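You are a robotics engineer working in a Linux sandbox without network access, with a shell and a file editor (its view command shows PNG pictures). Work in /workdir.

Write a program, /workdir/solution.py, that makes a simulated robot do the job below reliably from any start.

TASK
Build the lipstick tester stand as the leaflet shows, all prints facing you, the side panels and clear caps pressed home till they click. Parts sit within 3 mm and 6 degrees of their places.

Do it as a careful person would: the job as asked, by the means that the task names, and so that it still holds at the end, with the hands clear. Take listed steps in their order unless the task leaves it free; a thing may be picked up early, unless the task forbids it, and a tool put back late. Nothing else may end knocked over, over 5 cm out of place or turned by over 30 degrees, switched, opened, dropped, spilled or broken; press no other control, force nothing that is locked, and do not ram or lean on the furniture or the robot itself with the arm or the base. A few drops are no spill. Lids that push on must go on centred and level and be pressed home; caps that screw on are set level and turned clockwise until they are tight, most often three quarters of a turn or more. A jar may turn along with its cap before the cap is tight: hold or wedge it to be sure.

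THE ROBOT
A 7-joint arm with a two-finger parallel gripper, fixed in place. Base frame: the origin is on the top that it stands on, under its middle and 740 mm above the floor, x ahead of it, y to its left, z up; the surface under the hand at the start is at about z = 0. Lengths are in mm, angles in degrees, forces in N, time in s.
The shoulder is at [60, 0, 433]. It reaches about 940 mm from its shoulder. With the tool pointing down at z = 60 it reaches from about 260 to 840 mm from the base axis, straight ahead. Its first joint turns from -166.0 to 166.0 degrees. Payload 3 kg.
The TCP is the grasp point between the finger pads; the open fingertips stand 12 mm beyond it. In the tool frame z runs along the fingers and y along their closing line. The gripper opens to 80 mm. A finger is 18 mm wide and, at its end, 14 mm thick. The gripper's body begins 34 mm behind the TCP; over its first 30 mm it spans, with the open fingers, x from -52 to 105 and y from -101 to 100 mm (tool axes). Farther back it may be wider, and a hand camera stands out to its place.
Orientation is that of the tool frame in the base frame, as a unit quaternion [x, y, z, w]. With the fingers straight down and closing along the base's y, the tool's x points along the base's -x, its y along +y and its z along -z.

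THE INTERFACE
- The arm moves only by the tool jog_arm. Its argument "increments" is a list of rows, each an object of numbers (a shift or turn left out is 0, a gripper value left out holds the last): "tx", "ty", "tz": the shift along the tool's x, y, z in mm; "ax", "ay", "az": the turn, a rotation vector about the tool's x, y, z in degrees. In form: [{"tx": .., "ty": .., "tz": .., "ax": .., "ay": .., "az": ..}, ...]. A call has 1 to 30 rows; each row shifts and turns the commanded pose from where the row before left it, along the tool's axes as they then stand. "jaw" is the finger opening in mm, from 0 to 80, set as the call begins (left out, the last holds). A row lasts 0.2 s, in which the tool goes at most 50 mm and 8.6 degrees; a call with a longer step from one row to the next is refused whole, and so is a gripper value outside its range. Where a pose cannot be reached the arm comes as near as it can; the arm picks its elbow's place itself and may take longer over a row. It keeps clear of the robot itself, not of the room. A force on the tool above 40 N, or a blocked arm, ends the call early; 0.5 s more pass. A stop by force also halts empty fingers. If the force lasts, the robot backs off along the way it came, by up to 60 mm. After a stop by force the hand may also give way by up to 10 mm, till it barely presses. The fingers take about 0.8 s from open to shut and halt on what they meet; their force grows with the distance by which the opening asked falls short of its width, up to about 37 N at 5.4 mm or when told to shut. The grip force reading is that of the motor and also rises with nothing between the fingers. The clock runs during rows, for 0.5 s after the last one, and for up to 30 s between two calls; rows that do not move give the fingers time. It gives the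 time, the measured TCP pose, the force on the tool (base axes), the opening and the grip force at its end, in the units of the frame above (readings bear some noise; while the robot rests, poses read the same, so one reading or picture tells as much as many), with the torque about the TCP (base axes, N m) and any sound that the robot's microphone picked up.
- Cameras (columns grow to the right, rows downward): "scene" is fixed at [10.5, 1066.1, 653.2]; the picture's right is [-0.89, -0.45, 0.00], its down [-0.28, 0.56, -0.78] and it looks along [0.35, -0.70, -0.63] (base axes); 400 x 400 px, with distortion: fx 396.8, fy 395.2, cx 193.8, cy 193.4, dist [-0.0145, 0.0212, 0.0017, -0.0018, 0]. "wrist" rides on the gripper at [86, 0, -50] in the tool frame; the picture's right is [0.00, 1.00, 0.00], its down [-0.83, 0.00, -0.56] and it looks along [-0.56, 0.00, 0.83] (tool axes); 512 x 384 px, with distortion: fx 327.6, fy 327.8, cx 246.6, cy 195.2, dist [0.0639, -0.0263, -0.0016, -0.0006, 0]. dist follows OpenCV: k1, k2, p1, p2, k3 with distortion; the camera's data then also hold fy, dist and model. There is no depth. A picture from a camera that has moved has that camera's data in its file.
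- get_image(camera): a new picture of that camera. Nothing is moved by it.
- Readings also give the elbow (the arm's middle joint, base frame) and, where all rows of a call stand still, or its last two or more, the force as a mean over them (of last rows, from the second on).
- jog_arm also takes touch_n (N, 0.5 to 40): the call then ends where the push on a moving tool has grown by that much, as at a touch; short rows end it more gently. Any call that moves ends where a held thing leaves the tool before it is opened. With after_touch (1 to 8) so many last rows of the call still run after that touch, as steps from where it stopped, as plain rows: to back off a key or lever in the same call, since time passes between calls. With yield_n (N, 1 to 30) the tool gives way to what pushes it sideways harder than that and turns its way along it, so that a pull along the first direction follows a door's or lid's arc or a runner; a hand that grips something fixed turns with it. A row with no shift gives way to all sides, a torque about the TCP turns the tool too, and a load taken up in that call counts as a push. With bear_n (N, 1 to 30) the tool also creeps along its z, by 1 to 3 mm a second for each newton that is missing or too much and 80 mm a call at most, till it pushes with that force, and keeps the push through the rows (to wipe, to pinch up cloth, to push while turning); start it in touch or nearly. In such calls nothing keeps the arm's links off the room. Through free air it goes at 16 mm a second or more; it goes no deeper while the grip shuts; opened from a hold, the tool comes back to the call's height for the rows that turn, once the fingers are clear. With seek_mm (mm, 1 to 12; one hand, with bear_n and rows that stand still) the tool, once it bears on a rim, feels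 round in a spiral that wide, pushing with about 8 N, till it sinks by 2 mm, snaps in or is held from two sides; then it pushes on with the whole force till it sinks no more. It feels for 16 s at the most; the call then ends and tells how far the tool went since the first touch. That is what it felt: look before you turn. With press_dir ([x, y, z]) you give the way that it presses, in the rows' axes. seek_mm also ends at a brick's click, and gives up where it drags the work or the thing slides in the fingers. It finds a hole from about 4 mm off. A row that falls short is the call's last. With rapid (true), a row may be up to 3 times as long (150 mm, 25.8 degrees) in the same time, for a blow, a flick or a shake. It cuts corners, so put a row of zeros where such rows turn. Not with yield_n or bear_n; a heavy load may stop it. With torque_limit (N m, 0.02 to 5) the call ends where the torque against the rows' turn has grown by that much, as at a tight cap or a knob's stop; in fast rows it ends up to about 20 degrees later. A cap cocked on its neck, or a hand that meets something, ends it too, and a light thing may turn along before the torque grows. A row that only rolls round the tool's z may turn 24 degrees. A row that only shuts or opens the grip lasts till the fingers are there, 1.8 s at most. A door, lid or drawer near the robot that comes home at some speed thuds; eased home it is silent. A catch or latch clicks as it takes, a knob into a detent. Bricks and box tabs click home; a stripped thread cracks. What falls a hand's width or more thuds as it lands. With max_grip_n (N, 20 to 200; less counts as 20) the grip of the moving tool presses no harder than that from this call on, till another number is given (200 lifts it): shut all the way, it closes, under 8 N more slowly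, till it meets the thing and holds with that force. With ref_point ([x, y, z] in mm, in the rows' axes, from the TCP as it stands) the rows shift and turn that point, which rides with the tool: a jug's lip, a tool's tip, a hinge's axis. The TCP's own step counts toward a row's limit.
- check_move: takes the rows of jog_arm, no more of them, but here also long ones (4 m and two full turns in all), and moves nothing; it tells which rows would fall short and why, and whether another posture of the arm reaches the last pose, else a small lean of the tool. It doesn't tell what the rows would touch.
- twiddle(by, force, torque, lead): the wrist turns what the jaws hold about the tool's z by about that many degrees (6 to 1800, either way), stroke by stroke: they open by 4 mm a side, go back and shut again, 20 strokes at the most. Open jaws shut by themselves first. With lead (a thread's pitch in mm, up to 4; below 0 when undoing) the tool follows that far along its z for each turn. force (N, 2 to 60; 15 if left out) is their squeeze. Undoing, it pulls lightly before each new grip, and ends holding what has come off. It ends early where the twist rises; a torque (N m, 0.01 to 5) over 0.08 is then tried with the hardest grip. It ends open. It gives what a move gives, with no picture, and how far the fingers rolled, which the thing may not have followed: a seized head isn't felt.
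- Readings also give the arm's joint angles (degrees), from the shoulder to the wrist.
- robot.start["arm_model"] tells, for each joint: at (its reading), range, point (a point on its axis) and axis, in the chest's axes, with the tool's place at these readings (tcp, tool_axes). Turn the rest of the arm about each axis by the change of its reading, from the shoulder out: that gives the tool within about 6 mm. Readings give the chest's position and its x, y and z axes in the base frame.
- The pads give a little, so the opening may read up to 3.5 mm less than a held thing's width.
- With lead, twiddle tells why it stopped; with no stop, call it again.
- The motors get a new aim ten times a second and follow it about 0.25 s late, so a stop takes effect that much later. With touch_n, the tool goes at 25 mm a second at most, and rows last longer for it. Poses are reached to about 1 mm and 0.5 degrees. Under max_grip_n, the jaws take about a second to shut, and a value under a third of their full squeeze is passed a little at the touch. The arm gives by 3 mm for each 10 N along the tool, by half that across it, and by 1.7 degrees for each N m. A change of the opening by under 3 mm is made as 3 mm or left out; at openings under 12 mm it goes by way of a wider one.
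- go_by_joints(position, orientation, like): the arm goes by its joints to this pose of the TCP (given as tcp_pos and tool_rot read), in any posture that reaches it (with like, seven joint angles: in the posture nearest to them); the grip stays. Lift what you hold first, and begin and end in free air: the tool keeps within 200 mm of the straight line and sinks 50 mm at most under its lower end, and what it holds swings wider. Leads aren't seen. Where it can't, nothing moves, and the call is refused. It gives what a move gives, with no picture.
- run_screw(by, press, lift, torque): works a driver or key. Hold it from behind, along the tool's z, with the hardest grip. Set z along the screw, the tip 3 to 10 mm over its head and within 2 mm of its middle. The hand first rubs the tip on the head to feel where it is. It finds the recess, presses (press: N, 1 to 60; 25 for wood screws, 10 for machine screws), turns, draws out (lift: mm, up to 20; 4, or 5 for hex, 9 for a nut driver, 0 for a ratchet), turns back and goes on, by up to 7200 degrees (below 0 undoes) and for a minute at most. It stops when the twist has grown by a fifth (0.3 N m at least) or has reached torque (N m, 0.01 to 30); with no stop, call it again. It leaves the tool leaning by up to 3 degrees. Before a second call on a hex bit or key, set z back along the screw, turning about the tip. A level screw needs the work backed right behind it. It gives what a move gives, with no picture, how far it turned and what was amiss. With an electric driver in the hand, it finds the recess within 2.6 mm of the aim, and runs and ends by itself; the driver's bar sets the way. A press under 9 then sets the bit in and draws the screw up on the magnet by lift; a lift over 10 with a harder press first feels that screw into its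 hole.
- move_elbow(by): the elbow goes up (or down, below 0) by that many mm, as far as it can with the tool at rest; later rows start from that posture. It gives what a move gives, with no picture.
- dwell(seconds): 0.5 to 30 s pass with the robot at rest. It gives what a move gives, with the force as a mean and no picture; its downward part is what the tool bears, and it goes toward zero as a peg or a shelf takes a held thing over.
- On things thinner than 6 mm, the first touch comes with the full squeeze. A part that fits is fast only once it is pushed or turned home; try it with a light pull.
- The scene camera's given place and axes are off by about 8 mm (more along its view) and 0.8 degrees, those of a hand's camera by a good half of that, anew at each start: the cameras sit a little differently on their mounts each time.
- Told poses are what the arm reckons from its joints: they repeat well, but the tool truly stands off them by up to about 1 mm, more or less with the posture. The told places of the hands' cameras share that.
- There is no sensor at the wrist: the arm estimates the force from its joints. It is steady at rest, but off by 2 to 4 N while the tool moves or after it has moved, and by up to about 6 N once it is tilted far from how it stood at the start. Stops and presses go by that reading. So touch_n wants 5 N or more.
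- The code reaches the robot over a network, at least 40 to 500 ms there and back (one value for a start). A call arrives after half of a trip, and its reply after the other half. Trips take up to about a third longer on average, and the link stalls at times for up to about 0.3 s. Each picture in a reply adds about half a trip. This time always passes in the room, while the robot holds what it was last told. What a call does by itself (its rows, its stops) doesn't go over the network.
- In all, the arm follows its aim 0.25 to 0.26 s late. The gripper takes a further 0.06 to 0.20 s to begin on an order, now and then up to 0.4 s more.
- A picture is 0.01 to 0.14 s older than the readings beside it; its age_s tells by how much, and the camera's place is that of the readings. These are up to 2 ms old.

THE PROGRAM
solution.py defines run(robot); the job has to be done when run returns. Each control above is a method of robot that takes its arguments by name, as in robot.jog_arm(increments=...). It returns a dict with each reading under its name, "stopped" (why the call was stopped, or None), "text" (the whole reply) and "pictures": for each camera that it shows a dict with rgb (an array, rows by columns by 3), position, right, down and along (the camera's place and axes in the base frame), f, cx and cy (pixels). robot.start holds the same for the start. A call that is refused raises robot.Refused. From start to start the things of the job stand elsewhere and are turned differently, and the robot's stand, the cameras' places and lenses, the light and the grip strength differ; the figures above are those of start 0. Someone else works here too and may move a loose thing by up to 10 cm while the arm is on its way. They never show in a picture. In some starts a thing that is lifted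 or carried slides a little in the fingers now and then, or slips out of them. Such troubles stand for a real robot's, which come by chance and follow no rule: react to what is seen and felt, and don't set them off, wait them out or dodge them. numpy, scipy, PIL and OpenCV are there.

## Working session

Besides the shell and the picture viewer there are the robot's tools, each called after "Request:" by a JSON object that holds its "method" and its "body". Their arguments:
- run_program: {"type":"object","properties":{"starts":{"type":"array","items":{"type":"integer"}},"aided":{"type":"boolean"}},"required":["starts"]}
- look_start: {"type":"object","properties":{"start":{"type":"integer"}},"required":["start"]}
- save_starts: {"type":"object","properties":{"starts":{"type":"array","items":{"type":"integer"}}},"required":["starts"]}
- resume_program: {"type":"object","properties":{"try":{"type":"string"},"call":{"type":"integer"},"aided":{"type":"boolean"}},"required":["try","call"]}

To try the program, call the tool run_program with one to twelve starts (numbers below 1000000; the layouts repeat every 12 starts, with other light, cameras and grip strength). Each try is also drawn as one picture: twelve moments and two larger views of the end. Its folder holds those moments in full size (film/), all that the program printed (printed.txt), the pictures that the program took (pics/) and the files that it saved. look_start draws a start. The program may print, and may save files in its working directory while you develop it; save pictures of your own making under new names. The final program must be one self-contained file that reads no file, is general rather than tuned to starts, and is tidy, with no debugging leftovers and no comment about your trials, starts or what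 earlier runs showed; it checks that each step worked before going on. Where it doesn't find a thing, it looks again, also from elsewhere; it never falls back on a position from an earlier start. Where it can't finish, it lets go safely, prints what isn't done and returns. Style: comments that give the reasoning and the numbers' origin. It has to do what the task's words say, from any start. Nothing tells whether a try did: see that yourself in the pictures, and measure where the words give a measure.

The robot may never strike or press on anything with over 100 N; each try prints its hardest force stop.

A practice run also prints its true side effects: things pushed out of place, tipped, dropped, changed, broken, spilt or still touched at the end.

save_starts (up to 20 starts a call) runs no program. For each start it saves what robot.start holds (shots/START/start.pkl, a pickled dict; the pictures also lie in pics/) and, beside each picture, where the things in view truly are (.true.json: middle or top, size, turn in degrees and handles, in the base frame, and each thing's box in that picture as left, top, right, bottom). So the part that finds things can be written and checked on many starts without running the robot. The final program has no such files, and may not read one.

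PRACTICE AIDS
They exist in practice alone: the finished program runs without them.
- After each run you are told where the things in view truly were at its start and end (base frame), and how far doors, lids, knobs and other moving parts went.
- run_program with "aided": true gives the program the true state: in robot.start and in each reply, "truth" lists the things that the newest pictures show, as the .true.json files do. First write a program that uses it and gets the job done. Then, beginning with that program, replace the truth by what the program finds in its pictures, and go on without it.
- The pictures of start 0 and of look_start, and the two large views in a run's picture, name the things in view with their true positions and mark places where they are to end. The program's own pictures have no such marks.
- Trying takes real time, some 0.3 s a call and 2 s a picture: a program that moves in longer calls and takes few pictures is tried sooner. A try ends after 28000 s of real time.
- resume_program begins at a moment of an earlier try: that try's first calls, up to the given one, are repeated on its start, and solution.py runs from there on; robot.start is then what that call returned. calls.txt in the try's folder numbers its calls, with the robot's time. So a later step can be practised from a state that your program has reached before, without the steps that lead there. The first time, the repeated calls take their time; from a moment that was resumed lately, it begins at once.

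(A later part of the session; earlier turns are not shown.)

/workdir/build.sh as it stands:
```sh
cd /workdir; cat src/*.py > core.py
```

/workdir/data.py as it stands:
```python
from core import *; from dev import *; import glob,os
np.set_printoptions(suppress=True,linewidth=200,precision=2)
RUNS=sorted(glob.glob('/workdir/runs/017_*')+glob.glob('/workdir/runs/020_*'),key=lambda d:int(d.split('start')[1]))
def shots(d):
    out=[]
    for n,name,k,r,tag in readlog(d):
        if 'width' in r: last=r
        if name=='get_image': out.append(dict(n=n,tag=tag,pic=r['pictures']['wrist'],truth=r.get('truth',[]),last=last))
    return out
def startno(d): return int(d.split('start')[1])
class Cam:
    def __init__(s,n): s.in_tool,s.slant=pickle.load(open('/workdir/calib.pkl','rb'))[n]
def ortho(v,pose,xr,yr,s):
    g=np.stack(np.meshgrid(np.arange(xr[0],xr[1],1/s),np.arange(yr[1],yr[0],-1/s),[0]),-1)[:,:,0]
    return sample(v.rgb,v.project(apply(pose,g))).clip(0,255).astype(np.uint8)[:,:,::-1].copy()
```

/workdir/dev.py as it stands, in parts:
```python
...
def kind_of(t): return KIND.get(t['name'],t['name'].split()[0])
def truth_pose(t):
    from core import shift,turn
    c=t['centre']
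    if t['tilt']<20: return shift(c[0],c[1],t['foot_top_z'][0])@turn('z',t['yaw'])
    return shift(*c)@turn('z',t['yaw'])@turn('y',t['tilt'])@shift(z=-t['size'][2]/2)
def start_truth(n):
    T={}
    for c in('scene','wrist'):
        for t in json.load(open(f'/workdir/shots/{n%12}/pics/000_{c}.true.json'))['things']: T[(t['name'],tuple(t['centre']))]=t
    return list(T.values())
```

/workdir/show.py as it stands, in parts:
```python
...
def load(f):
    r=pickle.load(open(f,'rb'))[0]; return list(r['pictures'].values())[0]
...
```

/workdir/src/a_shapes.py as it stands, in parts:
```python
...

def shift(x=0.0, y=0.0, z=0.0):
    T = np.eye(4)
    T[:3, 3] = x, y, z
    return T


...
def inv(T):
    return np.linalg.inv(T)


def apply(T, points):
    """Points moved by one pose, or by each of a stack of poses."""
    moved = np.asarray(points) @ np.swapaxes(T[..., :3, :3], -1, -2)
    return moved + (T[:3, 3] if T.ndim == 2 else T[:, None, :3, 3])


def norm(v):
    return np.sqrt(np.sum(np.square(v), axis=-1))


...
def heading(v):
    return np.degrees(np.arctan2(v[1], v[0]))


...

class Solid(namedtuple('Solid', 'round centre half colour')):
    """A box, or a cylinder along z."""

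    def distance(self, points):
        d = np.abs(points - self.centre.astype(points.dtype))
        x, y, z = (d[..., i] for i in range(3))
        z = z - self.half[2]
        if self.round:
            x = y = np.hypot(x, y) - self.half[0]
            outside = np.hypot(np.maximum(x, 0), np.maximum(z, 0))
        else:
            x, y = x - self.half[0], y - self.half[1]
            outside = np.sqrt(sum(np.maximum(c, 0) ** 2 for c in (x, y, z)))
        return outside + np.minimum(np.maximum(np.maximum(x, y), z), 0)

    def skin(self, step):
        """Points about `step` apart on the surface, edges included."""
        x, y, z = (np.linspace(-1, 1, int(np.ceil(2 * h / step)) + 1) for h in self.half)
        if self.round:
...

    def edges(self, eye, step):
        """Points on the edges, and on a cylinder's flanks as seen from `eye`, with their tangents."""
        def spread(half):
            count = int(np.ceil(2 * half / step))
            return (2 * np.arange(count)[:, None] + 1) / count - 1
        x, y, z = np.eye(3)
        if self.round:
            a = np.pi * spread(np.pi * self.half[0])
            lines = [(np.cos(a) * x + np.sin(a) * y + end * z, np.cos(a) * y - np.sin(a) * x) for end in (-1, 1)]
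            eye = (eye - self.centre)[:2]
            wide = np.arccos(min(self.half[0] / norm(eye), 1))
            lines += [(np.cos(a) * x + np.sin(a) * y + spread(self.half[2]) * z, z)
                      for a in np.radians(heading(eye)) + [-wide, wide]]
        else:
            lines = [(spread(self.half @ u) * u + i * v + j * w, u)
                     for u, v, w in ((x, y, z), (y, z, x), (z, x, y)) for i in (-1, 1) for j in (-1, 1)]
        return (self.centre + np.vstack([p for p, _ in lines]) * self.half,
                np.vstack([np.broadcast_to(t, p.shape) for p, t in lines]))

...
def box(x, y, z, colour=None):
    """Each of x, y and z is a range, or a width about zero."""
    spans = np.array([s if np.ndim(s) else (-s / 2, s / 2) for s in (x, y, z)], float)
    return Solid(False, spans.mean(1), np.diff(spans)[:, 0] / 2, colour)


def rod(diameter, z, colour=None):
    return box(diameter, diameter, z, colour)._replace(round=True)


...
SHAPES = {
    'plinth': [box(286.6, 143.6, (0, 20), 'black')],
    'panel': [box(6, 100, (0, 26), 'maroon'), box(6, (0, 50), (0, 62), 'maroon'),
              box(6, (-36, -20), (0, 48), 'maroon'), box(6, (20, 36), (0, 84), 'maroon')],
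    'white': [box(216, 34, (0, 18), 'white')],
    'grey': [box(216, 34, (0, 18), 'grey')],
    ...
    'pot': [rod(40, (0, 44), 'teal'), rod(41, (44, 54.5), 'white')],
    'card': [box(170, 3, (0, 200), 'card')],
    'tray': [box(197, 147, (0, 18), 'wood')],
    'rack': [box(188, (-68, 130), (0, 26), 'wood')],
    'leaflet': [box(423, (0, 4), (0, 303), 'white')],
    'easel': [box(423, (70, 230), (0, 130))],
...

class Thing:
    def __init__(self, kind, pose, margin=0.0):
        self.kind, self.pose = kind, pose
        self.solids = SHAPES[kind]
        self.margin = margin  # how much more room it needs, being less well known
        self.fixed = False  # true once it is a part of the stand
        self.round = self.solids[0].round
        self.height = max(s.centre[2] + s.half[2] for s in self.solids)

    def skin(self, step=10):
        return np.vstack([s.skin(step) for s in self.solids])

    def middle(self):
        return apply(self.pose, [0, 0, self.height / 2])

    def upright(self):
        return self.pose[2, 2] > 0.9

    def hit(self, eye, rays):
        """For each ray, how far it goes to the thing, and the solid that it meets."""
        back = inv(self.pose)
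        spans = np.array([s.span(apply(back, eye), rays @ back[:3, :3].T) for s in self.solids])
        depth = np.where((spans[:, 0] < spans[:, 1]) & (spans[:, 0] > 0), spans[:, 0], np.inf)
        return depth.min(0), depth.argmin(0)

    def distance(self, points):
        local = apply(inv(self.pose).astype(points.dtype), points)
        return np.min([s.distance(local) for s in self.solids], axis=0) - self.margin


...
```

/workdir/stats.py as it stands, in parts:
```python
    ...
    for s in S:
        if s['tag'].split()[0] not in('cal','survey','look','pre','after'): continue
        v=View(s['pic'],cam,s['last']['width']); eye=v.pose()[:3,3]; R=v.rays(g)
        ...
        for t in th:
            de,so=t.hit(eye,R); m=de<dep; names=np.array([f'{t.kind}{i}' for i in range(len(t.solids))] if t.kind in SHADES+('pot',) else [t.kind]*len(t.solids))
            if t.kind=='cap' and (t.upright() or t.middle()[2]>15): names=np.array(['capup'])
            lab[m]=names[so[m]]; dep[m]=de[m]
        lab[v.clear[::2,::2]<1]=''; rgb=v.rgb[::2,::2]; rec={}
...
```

View /workdir/v/a.png

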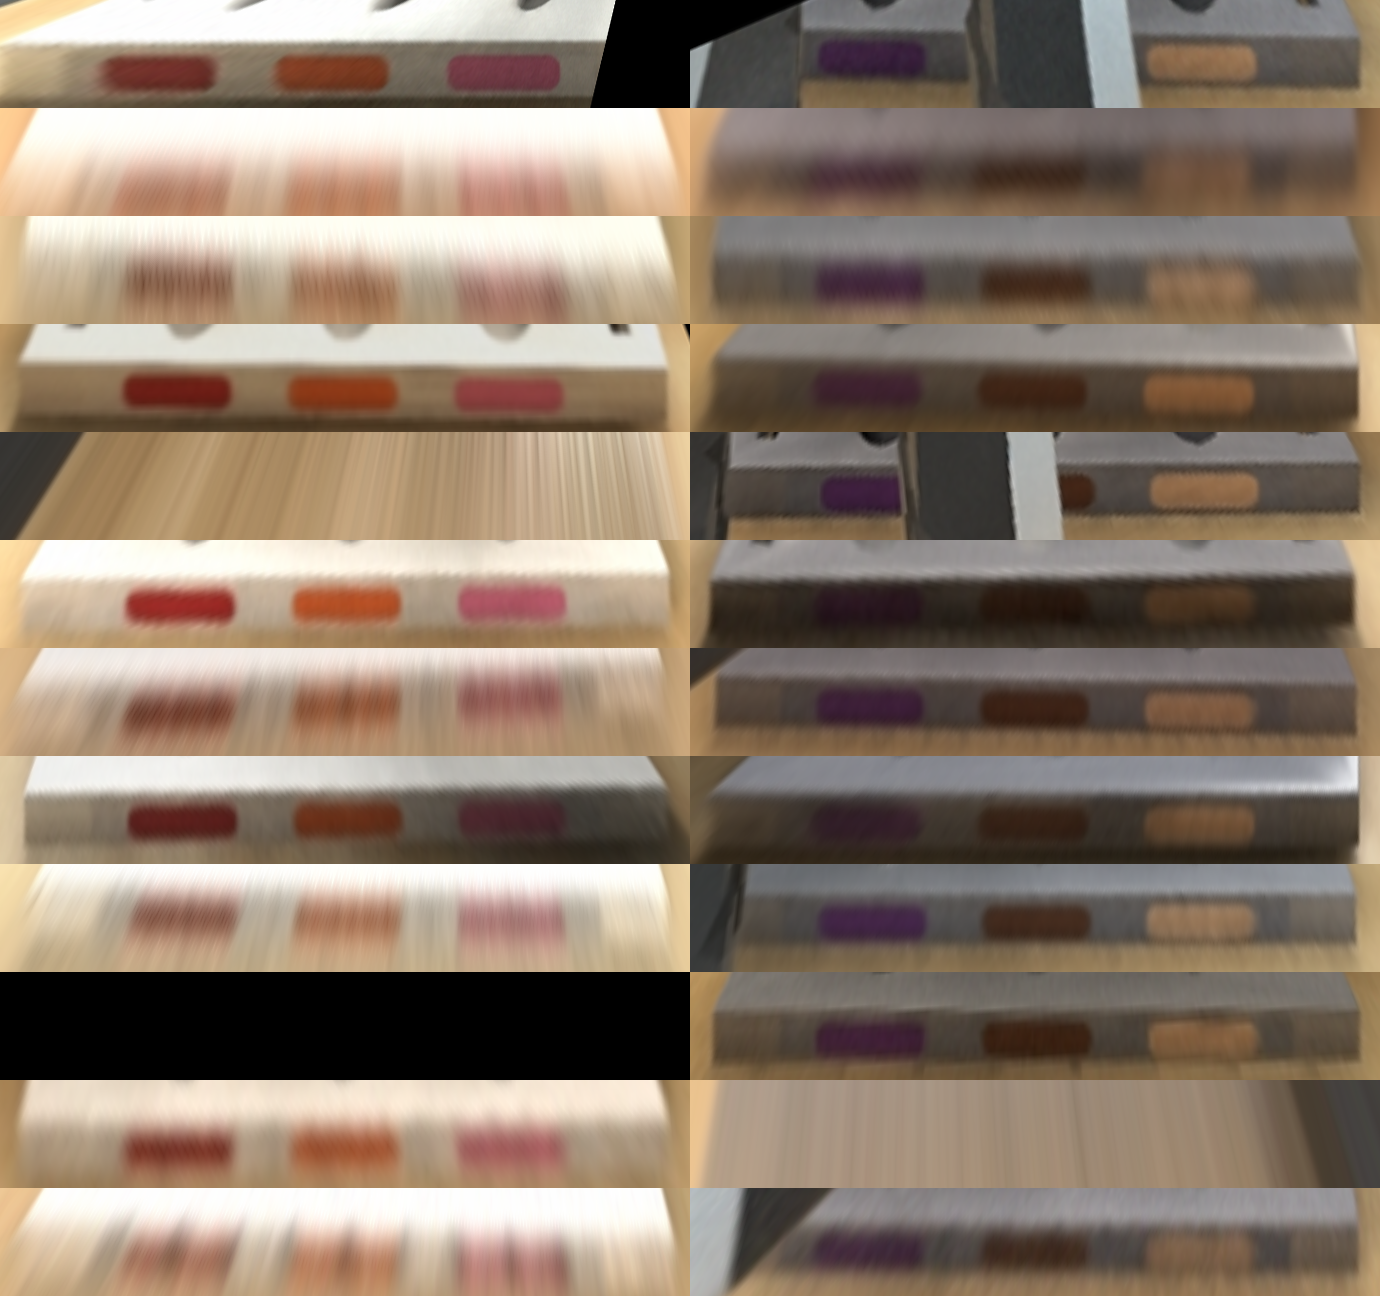

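View /workdir/v/b.png

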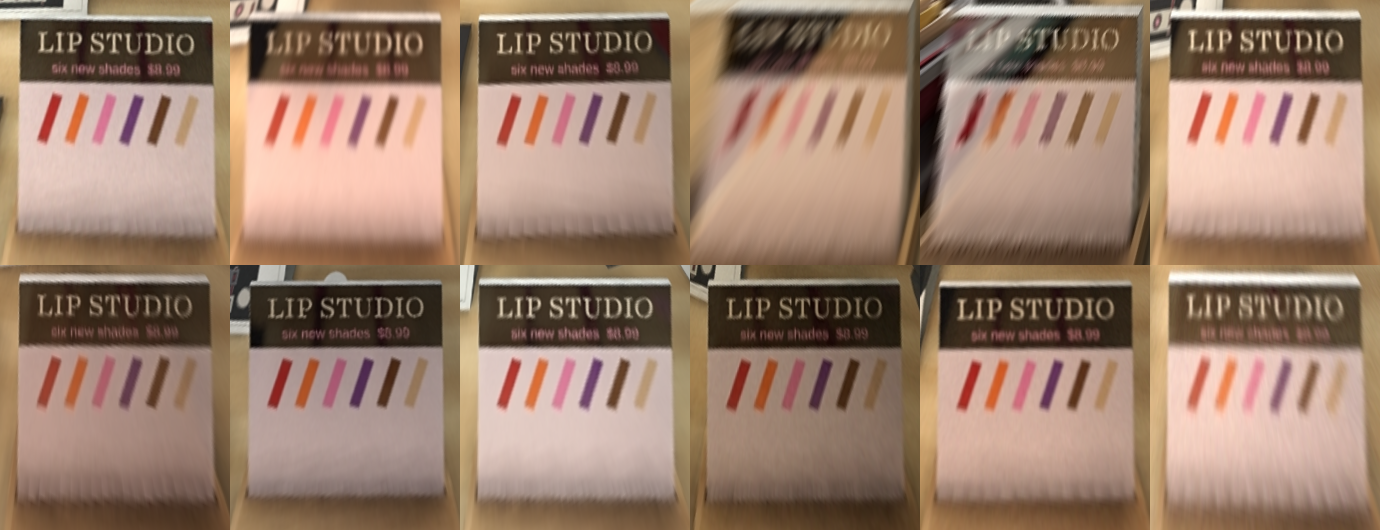

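```bash
cd /workdir && python - <<'E'
import re
s=open('src/a_shapes.py').read()
s=s.replace('''    def edges(self, eye, step):''','''    def patches(self, step):
        """The surface cut into patches: their middles, and their normals scaled by their areas."""
        cuts = [spread(h, step) for h in self.half]
        if self.round:
            radius, a = self.half[0], np.pi * spread(np.pi * self.half[0], min(step, 0.8 * self.half[0]))
            ring = np.cos(a) * X + np.sin(a) * Y
            side = np.vstack([ring + z * Z for z in cuts[2]])
            faces = [(side, side * (X + Y), 4 * np.pi * radius * self.half[2])]
            faces += [(np.vstack([0.7 * ring[::2], 0 * Z]) + end * Z, end * Z, np.pi * radius ** 2) for end in (-1, 1)]
        else:
            faces = [(np.array([i * u + j * v + end * w for i in cuts[k - 2] for j in cuts[k - 1]]), end * w,
                      4 * (self.half @ u) * (self.half @ v))
                     for k, (u, v, w) in enumerate(((Y, Z, X), (Z, X, Y), (X, Y, Z))) for end in (-1, 1)]
        return (self.centre + np.vstack([p for p, _, _ in faces]) * self.half,
                np.vstack([np.broadcast_to(n, p.shape) * area / len(p) for p, n, area in faces]))

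    def edges(self, eye, step):''')
s=s.replace('''        def spread(half):
            count = int(np.ceil(2 * half / step))
            return (2 * np.arange(count)[:, None] + 1) / count - 1
        x, y, z = np.eye(3)
        if self.round:
            a = np.pi * spread(np.pi * self.half[0])
            lines = [(np.cos(a) * x + np.sin(a) * y + end * z, np.cos(a) * y - np.sin(a) * x) for end in (-1, 1)]
            eye = (eye - self.centre)[:2]
            wide = np.arccos(min(self.half[0] / norm(eye), 1))
            lines += [(np.cos(a) * x + np.sin(a) * y + spread(self.half[2]) * z, z)
                      for a in np.radians(heading(eye)) + [-wide, wide]]
        else:
            lines = [(spread(self.half @ u) * u + i * v + j * w, u)
                     for u, v, w in ((x, y, z), (y, z, x), (z, x, y)) for i in (-1, 1) for j in (-1, 1)]
''','''        if self.round:
            a = np.pi * spread(np.pi * self.half[0], step)
            lines = [(np.cos(a) * X + np.sin(a) * Y + end * Z, np.cos(a) * Y - np.sin(a) * X) for end in (-1, 1)]
            eye = (eye - self.centre)[:2]
            wide = np.arccos(min(self.half[0] / norm(eye), 1))
            lines += [(np.cos(a) * X + np.sin(a) * Y + spread(self.half[2], step) * Z, Z)
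                      for a in np.radians(heading(eye)) + [-wide, wide]]
        else:
            lines = [(spread(self.half @ u, step) * u + i * v + j * w, u)
                     for u, v, w in ((X, Y, Z), (Y, Z, X), (Z, X, Y)) for i in (-1, 1) for j in (-1, 1)]
''')
s=s.replace('''def shift(x=0.0''','''X, Y, Z = np.eye(3)


def shift(x=0.0''')
s=s.replace('''class Solid(namedtuple''','''def spread(half, step):
    """A column of values across -1..1: the middles of pieces of 2 * half at most `step` long."""
    count = int(np.ceil(2 * half / step))
    return (2 * np.arange(count)[:, None] + 1) / count - 1


class Solid(namedtuple''')
s=s.replace('''def rod(diameter, z, colour=None):
    return box(diameter, diameter, z, colour)._replace(round=True)
''','''def rod(diameter, z, colour=None, x=0.0, y=0.0):
    across = np.array([-diameter, diameter]) / 2
    return box(x + across, y + across, z, colour)._replace(round=True)
''')
s=s.replace("[box(170, 3, (0, 200), 'card')]","[box(170, 3, (0, 200), 'paper')]").replace("[box(423, (0, 4), (0, 303), 'white')]","[box(423, (0, 4), (0, 303), 'paper')]")
s=s.replace('''

class Thing:''','''# Prints and holes, as skins that only the camera cares about.
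MARKS = {
    'card': [box(170, (-1.6, -1.5), (0, 146), 'pink'), box(170, (-1.6, -1.5), (146, 200), 'black')],
    'tray': [rod(22.5, (18, 18.1), 'hole', 51.5 * (i - 1.5), 51.5 * (j - 1)) for i in range(4) for j in range(3)],
}


class Thing:''')
s=s.replace('''        self.solids = SHAPES[kind]
''','''        self.solids = SHAPES[kind]
        self.looks = self.solids + MARKS.get(kind, [])
''')
s=s.replace("for s in self.solids])\n        depth","for s in self.looks])\n        depth")
open('src/a_shapes.py','w').write(s)
E
sh build.sh; python - <<'E'
from data import *
for n in range(12):
    T=start_truth(n); P=truth_pose([t for t in T if kind_of(t)=='plinth'][0]); c=truth_pose([t for t in T if kind_of(t)=='card'][0])
    print(n,'card',apply(inv(P),c[:3,3]),round(heading((inv(P)@c)[:2,0])),[(apply(inv(c),t['centre'])[:2],round(heading((inv(c)@truth_pose(t))[:2,0]))) for t in T if kind_of(t)=='panel'],[(t['size'],t['yaw']-round(heading(P[:2,0]))) for t in T if kind_of(t)=='tray'])
names=set()
for d in RUNS[:12]:
    for s in shots(d):
        for t in s['truth']: names.add((t['name'],tuple(t['size'])))
print(names)
E
```

```text
0 card [294.   2.   4.] -1 [(array([ -41.14, -106.73]), 0), (array([  38.88, -107.34]), 0)] []
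1 card [276.48   6.36   4.  ] -1 [(array([ -41.29, -106.1 ]), 0), (array([  38.64, -106.82]), 0)] []
2 card [270.6   70.39   4.  ] 4 [(array([ -40.84, -106.85]), 0), (array([  39.13, -107.59]), 0)] []
3 card [271. -27.   4.] -1 [(array([ -39.14, -106.7 ]), 0), (array([  40.86, -106.3 ]), 0)] []
4 card [271.31  65.99   4.  ] -3 [(array([ -40.84, -106.85]), 0), (array([  39.82, -106.86]), 0)] []
5 card [269.73  41.92   4.  ] 11 [(array([ -40.33, -106.88]), 0), (array([  40.3 , -106.71]), 0)] []
6 card [278.6   31.11   4.  ] -5 [(array([ -40.31, -107.16]), 0), (array([  39.84, -106.53]), 0)] []
7 card [291.  19.   4.] 0 [(array([ -40., -107.]), 0), (array([  40., -107.]), 0)] []
8 card [272.93  19.68   4.  ] -7 [(array([ -40.01, -107.  ]), 0), (array([  40.04, -106.36]), 0)] []
9 card [309.  59.   4.] -1 [(array([ -40.14, -106.72]), 0), (array([  39.88, -107.32]), 0)] []
10 card [264.37  67.96   4.  ] 11 [(array([ -39.83, -106.81]), 0), (array([  40.39, -106.63]), 0)] []
11 card [263.98  80.84   4.  ] -4 [(array([ -39.27, -107.44]), 0), (array([  40.75, -106.64]), 0)] []
{('peony tester lipstick', (21.0, 21.0, 75.0)), ('white tier bar', (216.0, 34.0, 18.0)), ('ruby tester lipstick', (21.0, 21.0, 75.0)), ('grey tier bar', (216.0, 34.0, 18.0)), ('violet tester lipstick', (21.0, 21.0, 75.0)), ('coral tester lipstick', (21.0, 21.0, 75.0)), ('sand tester lipstick', (21.0, 21.0, 75.0)), ('clear lipstick cap', (21.0, 21.0, 44.0)), ('lipstick stand plinth', (287.0, 144.0, 20.0)), ('stepped side panel', (6.0, 100.0, 84.0)), ('applicator pot', (41.0, 41.0, 54.0)), ('cocoa tester lipstick', (21.0, 21.0, 75.0)), ('header card', (170.0, 3.0, 200.0))}
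```

```bash
cd /workdir && python - <<'E'
s=open('stats.py').read()
s=s.replace("names=np.array([f'{t.kind}{i}' for i in range(len(t.solids))] if t.kind in SHADES+('pot',) else [t.kind]*len(t.solids))","names=np.array([x.colour+('_card' if t.kind=='card' else '') for x in t.looks])")
s=s.replace("if s['tag'].split()[0] not in('cal','survey','look','pre','after'): continue","if s['tag'].split()[0] not in('cal','survey','look','pre'): continue")
s=s.replace("            lab[m]=names","            if t.kind not in('plinth','leaflet') and t.middle()[2]>20 and abs(apply(inv(P),t.middle())[:2]/[140,72]).max()<1: names=names.astype('U1'); names[:]=''\n            if t.kind=='plinth' and s['tag'] not in('cal','survey'): names=np.array([''])\n            lab[m]=names[np.minimum(so,len(names)-1)][m]; dep[m]=de[m]; continue\n            lab[m]=names")
open('stats.py','w').write(s)
E
python stats.py; cat > gmm.py <<'E'
import pickle,numpy as np
np.set_printoptions(suppress=True,linewidth=200,precision=2)
O=pickle.load(open('/workdir/stats.pkl','rb'))
def feat(x):
    L=np.log(x+.06); a=L[...,0]-L[...,1]; b=L[...,1]-L[...,2]
    return np.stack([np.log(x.mean(-1)+.06),.5*a+.87*b,.87*a-.5*b],-1)
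D={}
for n in range(13,25):
    W=np.median([np.median(r['wood'][1],0) for a,b,t,r in O if a==n and 'wood' in r and t in('cal','survey')],0)
    for a,b,t,r in O:
        if a==n:
            for c,(m,x) in r.items(): D.setdefault(c,[]).append(feat(x[:60]/W))
D={c:np.vstack(x) for c,x in D.items()}
def em(x,k,out=.02):
    rng=np.random.default_rng(0); best=None
    for t in range(5):
        m=x[rng.integers(len(x),size=k)]; s=np.tile(x.std(0),(k,1)); w=np.ones(k)/k
        for it in range(60):
            p=w*np.exp(-.5*(((x[:,None]-m)/s)**2).sum(2))/s.prod(1)/15.75; tot=p.sum(1)+out; r=p/tot[:,None]
            w=r.mean(0); m=r.T@x/r.sum(0)[:,None]; s=np.sqrt(np.einsum('nk,nkd->kd',r,(x[:,None]-m)**2)/r.sum(0)[:,None])+1e-3
        ll=np.log(tot).mean()
        if best is None or ll>best[0]: best=(ll,w,m,s)
    return best
if __name__=='__main__':
  for c in sorted(D):
    x=D[c][np.random.permutation(len(D[c]))[:6000]]
    print(c,len(D[c]))
    for k in(1,2,3):
        ll,w,m,s=em(x,k); print('  ',round(ll,2),' | '.join(f'{a:.2f} {b} {d}' for a,b,d in zip(w,m,s)))
E
python gmm.py
```

```text
black 7380
   4.22 0.91 [-1.06 -0.24  0.02] [0.15 0.03 0.02]
   4.54 0.84 [-1.06 -0.24  0.02] [0.12 0.03 0.02] | 0.14 [-1.   -0.19  0.01] [0.61 0.12 0.03]
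   4.65 0.08 [-1.42 -0.12  0.02] [0.44 0.13 0.04] | 0.83 [-1.07 -0.24  0.02] [0.11 0.03 0.02] | 0.07 [-0.54 -0.28  0.01] [0.39 0.02 0.02]
black_card 1600
   1.07 0.93 [-0.8   0.07  0.05] [0.43 0.11 0.07]
   1.46 0.54 [-0.93  0.13  0.02] [0.34 0.06 0.03] | 0.41 [-0.63 -0.02  0.11] [0.48 0.12 0.1 ]
   1.66 0.25 [-0.95  0.04  0.17] [0.44 0.11 0.1 ] | 0.54 [-0.93  0.13  0.02] [0.33 0.06 0.03] | 0.17 [-0.21 -0.09  0.04] [0.21 0.09 0.04]
capup 348
   3.47 1.00 [-0.36 -0.14 -0.02] [0.2  0.1  0.02]
   3.97 0.17 [-0.37  0.03  0.02] [0.17 0.06 0.01] | 0.83 [-0.35 -0.18 -0.02] [0.21 0.06 0.02]
   4.29 0.51 [-0.49 -0.14 -0.02] [0.15 0.05 0.02] | 0.34 [-0.17 -0.22 -0.03] [0.11 0.03 0.01] | 0.15 [-0.34  0.04  0.02] [0.15 0.05 0.01]
clear 15421
   4.43 0.98 [-0.01 -0.23 -0.05] [0.13 0.07 0.02]
   4.66 0.62 [-0.01 -0.26 -0.06] [0.09 0.04 0.01] | 0.38 [-0.02 -0.18 -0.04] [0.18 0.08 0.02]
   4.72 0.11 [ 0.12 -0.18 -0.03] [0.2  0.12 0.02] | 0.33 [-0.07 -0.18 -0.05] [0.12 0.05 0.02] | 0.55 [ 0.   -0.27 -0.06] [0.09 0.03 0.01]
cocoa 3981
   2.19 0.96 [-0.9   0.24  0.1 ] [0.23 0.09 0.06]
   2.35 0.65 [-0.98  0.28  0.09] [0.18 0.07 0.05] | 0.32 [-0.7   0.16  0.12] [0.22 0.08 0.08]
   2.5 0.58 [-0.99  0.28  0.09] [0.18 0.07 0.04] | 0.18 [-0.8   0.17  0.2 ] [0.2  0.09 0.03] | 0.20 [-0.68  0.17  0.05] [0.22 0.06 0.03]
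coral 5666
   2.03 0.94 [-0.52  0.53  0.27] [0.24 0.12 0.05]
   2.36 0.20 [-0.3   0.35  0.2 ] [0.25 0.09 0.05] | 0.76 [-0.56  0.57  0.28] [0.21 0.09 0.03]
   2.41 0.60 [-0.57  0.59  0.29] [0.2  0.08 0.03] | 0.25 [-0.48  0.45  0.25] [0.25 0.06 0.05] | 0.12 [-0.2   0.29  0.18] [0.22 0.09 0.06]
gold 11713
   1.88 0.90 [-0.54  0.71 -0.13] [0.16 0.13 0.06]
   2.16 0.61 [-0.54  0.76 -0.15] [0.17 0.08 0.03] | 0.31 [-0.53  0.59 -0.06] [0.16 0.14 0.07]
   2.27 0.13 [-0.82  0.85 -0.15] [0.24 0.1  0.06] | 0.51 [-0.5   0.75 -0.15] [0.13 0.07 0.03] | 0.30 [-0.53  0.58 -0.06] [0.15 0.12 0.07]
grey 10005
   2.89 0.82 [-0.17 -0.31  0.02] [0.35 0.03 0.01]
   3.9 0.71 [-0.07 -0.31  0.02] [0.23 0.03 0.01] | 0.26 [-0.9  -0.15  0.03] [0.31 0.12 0.03]
   3.97 0.18 [-0.81 -0.25  0.03] [0.38 0.06 0.02] | 0.68 [-0.06 -0.31  0.02] [0.22 0.02 0.01] | 0.11 [-0.93 -0.03  0.03] [0.19 0.06 0.03]
maroon 4439
   0.79 0.95 [-0.77  0.1   0.58] [0.26 0.09 0.25]
   1.05 0.52 [-0.78  0.05  0.75] [0.22 0.06 0.13] | 0.43 [-0.77  0.17  0.39] [0.29 0.05 0.21]
   1.19 0.31 [-0.69  0.01  0.75] [0.18 0.04 0.13] | 0.27 [-0.97  0.13  0.73] [0.17 0.04 0.12] | 0.36 [-0.7   0.17  0.33] [0.27 0.05 0.18]
paper 10193
   2.2 0.92 [-0.14 -0.19 -0.01] [0.47 0.11 0.02]
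   3.16 0.43 [-0.6  -0.12  0.  ] [0.42 0.13 0.04] | 0.54 [ 0.16 -0.25 -0.01] [0.18 0.03 0.01]
   3.52 0.55 [ 0.16 -0.25 -0.01] [0.18 0.03 0.01] | 0.14 [-0.3   0.05 -0.02] [0.21 0.04 0.01] | 0.28 [-0.77 -0.21  0.01] [0.39 0.05 0.05]
paper_card 1741
   2.27 0.96 [-0.24 -0.1   0.02] [0.31 0.13 0.03]
   2.96 0.56 [-0.07 -0.17 -0.  ] [0.14 0.06 0.02] | 0.42 [-0.52  0.01  0.04] [0.36 0.13 0.03]
   3.06 0.53 [-0.06 -0.17 -0.  ] [0.14 0.06 0.02] | 0.17 [-0.83  0.09  0.03] [0.33 0.13 0.03] | 0.29 [-0.31 -0.05  0.04] [0.18 0.1  0.03]
peony 4997
   1.7 0.97 [-0.3  -0.09  0.52] [0.26 0.09 0.1 ]
   2.07 0.60 [-0.42 -0.03  0.48] [0.2  0.06 0.1 ] | 0.37 [-0.11 -0.18  0.59] [0.2  0.05 0.05]
   2.21 0.60 [-0.42 -0.04  0.48] [0.21 0.06 0.09] | 0.28 [-0.19 -0.16  0.61] [0.17 0.05 0.04] | 0.09 [ 0.15 -0.24  0.53] [0.08 0.03 0.07]
pink_card 4813
   2.31 0.94 [-0.19 -0.11  0.09] [0.3  0.11 0.03]
   3.4 0.74 [-0.09 -0.16  0.1 ] [0.23 0.04 0.02] | 0.20 [-0.57  0.1   0.05] [0.22 0.05 0.03]
   3.48 0.70 [-0.08 -0.17  0.1 ] [0.22 0.03 0.02] | 0.16 [-0.57  0.12  0.05] [0.21 0.03 0.02] | 0.08 [-0.42 -0.04  0.11] [0.34 0.11 0.05]
ruby 3829
   1.0 0.94 [-0.72  0.33  0.64] [0.2  0.08 0.26]
   1.2 0.34 [-0.56  0.25  0.68] [0.19 0.06 0.35] | 0.61 [-0.8   0.36  0.61] [0.15 0.06 0.19]
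   1.34 0.19 [-0.61  0.26  1.02] [0.19 0.07 0.12] | 0.21 [-0.58  0.26  0.36] [0.2  0.05 0.11] | 0.55 [-0.8   0.37  0.61] [0.16 0.05 0.16]
sand 4336
   3.36 0.99 [-0.34  0.13  0.05] [0.28 0.07 0.02]
   3.73 0.35 [-0.06  0.05  0.04] [0.17 0.05 0.02] | 0.64 [-0.49  0.17  0.05] [0.19 0.05 0.02]
   3.81 0.15 [0.07 0.01 0.04] [0.12 0.04 0.02] | 0.29 [-0.2   0.1   0.04] [0.14 0.04 0.02] | 0.55 [-0.53  0.17  0.06] [0.18 0.05 0.02]
teal 5107
   3.16 0.99 [-0.32 -0.21 -0.22] [0.24 0.07 0.04]
   3.51 0.41 [-0.16 -0.27 -0.25] [0.16 0.04 0.02] | 0.58 [-0.44 -0.17 -0.21] [0.22 0.05 0.04]
   3.66 0.42 [-0.48 -0.18 -0.23] [0.16 0.04 0.02] | 0.41 [-0.15 -0.27 -0.24] [0.15 0.04 0.03] | 0.17 [-0.35 -0.14 -0.17] [0.3  0.05 0.03]
violet 4285
   0.46 0.95 [-0.71 -0.29  0.46] [0.24 0.17 0.19]
   1.24 0.59 [-0.75 -0.17  0.34] [0.23 0.07 0.1 ] | 0.37 [-0.66 -0.48  0.68] [0.23 0.09 0.1 ]
   1.43 0.36 [-0.66 -0.48  0.68] [0.23 0.09 0.1 ] | 0.34 [-0.8  -0.22  0.4 ] [0.21 0.06 0.06] | 0.25 [-0.67 -0.11  0.25] [0.24 0.05 0.07]
white 10673
   3.1 0.98 [ 0.22 -0.25 -0.  ] [0.33 0.09 0.02]
   4.17 0.36 [-0.17 -0.15  0.01] [0.29 0.09 0.02] | 0.63 [ 0.42 -0.3  -0.01] [0.09 0.04 0.02]
   4.52 0.46 [ 0.46 -0.31 -0.01] [0.05 0.03 0.02] | 0.23 [-0.31 -0.1   0.01] [0.26 0.08 0.02] | 0.30 [ 0.22 -0.25 -0.  ] [0.16 0.03 0.01]
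wood 27840
   3.61 0.96 [-0.    0.02 -0.01] [0.23 0.06 0.02]
   3.91 0.43 [ 0.18 -0.03 -0.01] [0.09 0.04 0.02] | 0.53 [-0.15  0.06 -0.01] [0.2  0.05 0.02]
   4.06 0.11 [ 0.29 -0.06 -0.04] [0.05 0.03 0.03] | 0.40 [ 0.13 -0.01 -0.01] [0.09 0.04 0.02] | 0.46 [-0.18  0.06 -0.01] [0.2  0.05 0.02]
```

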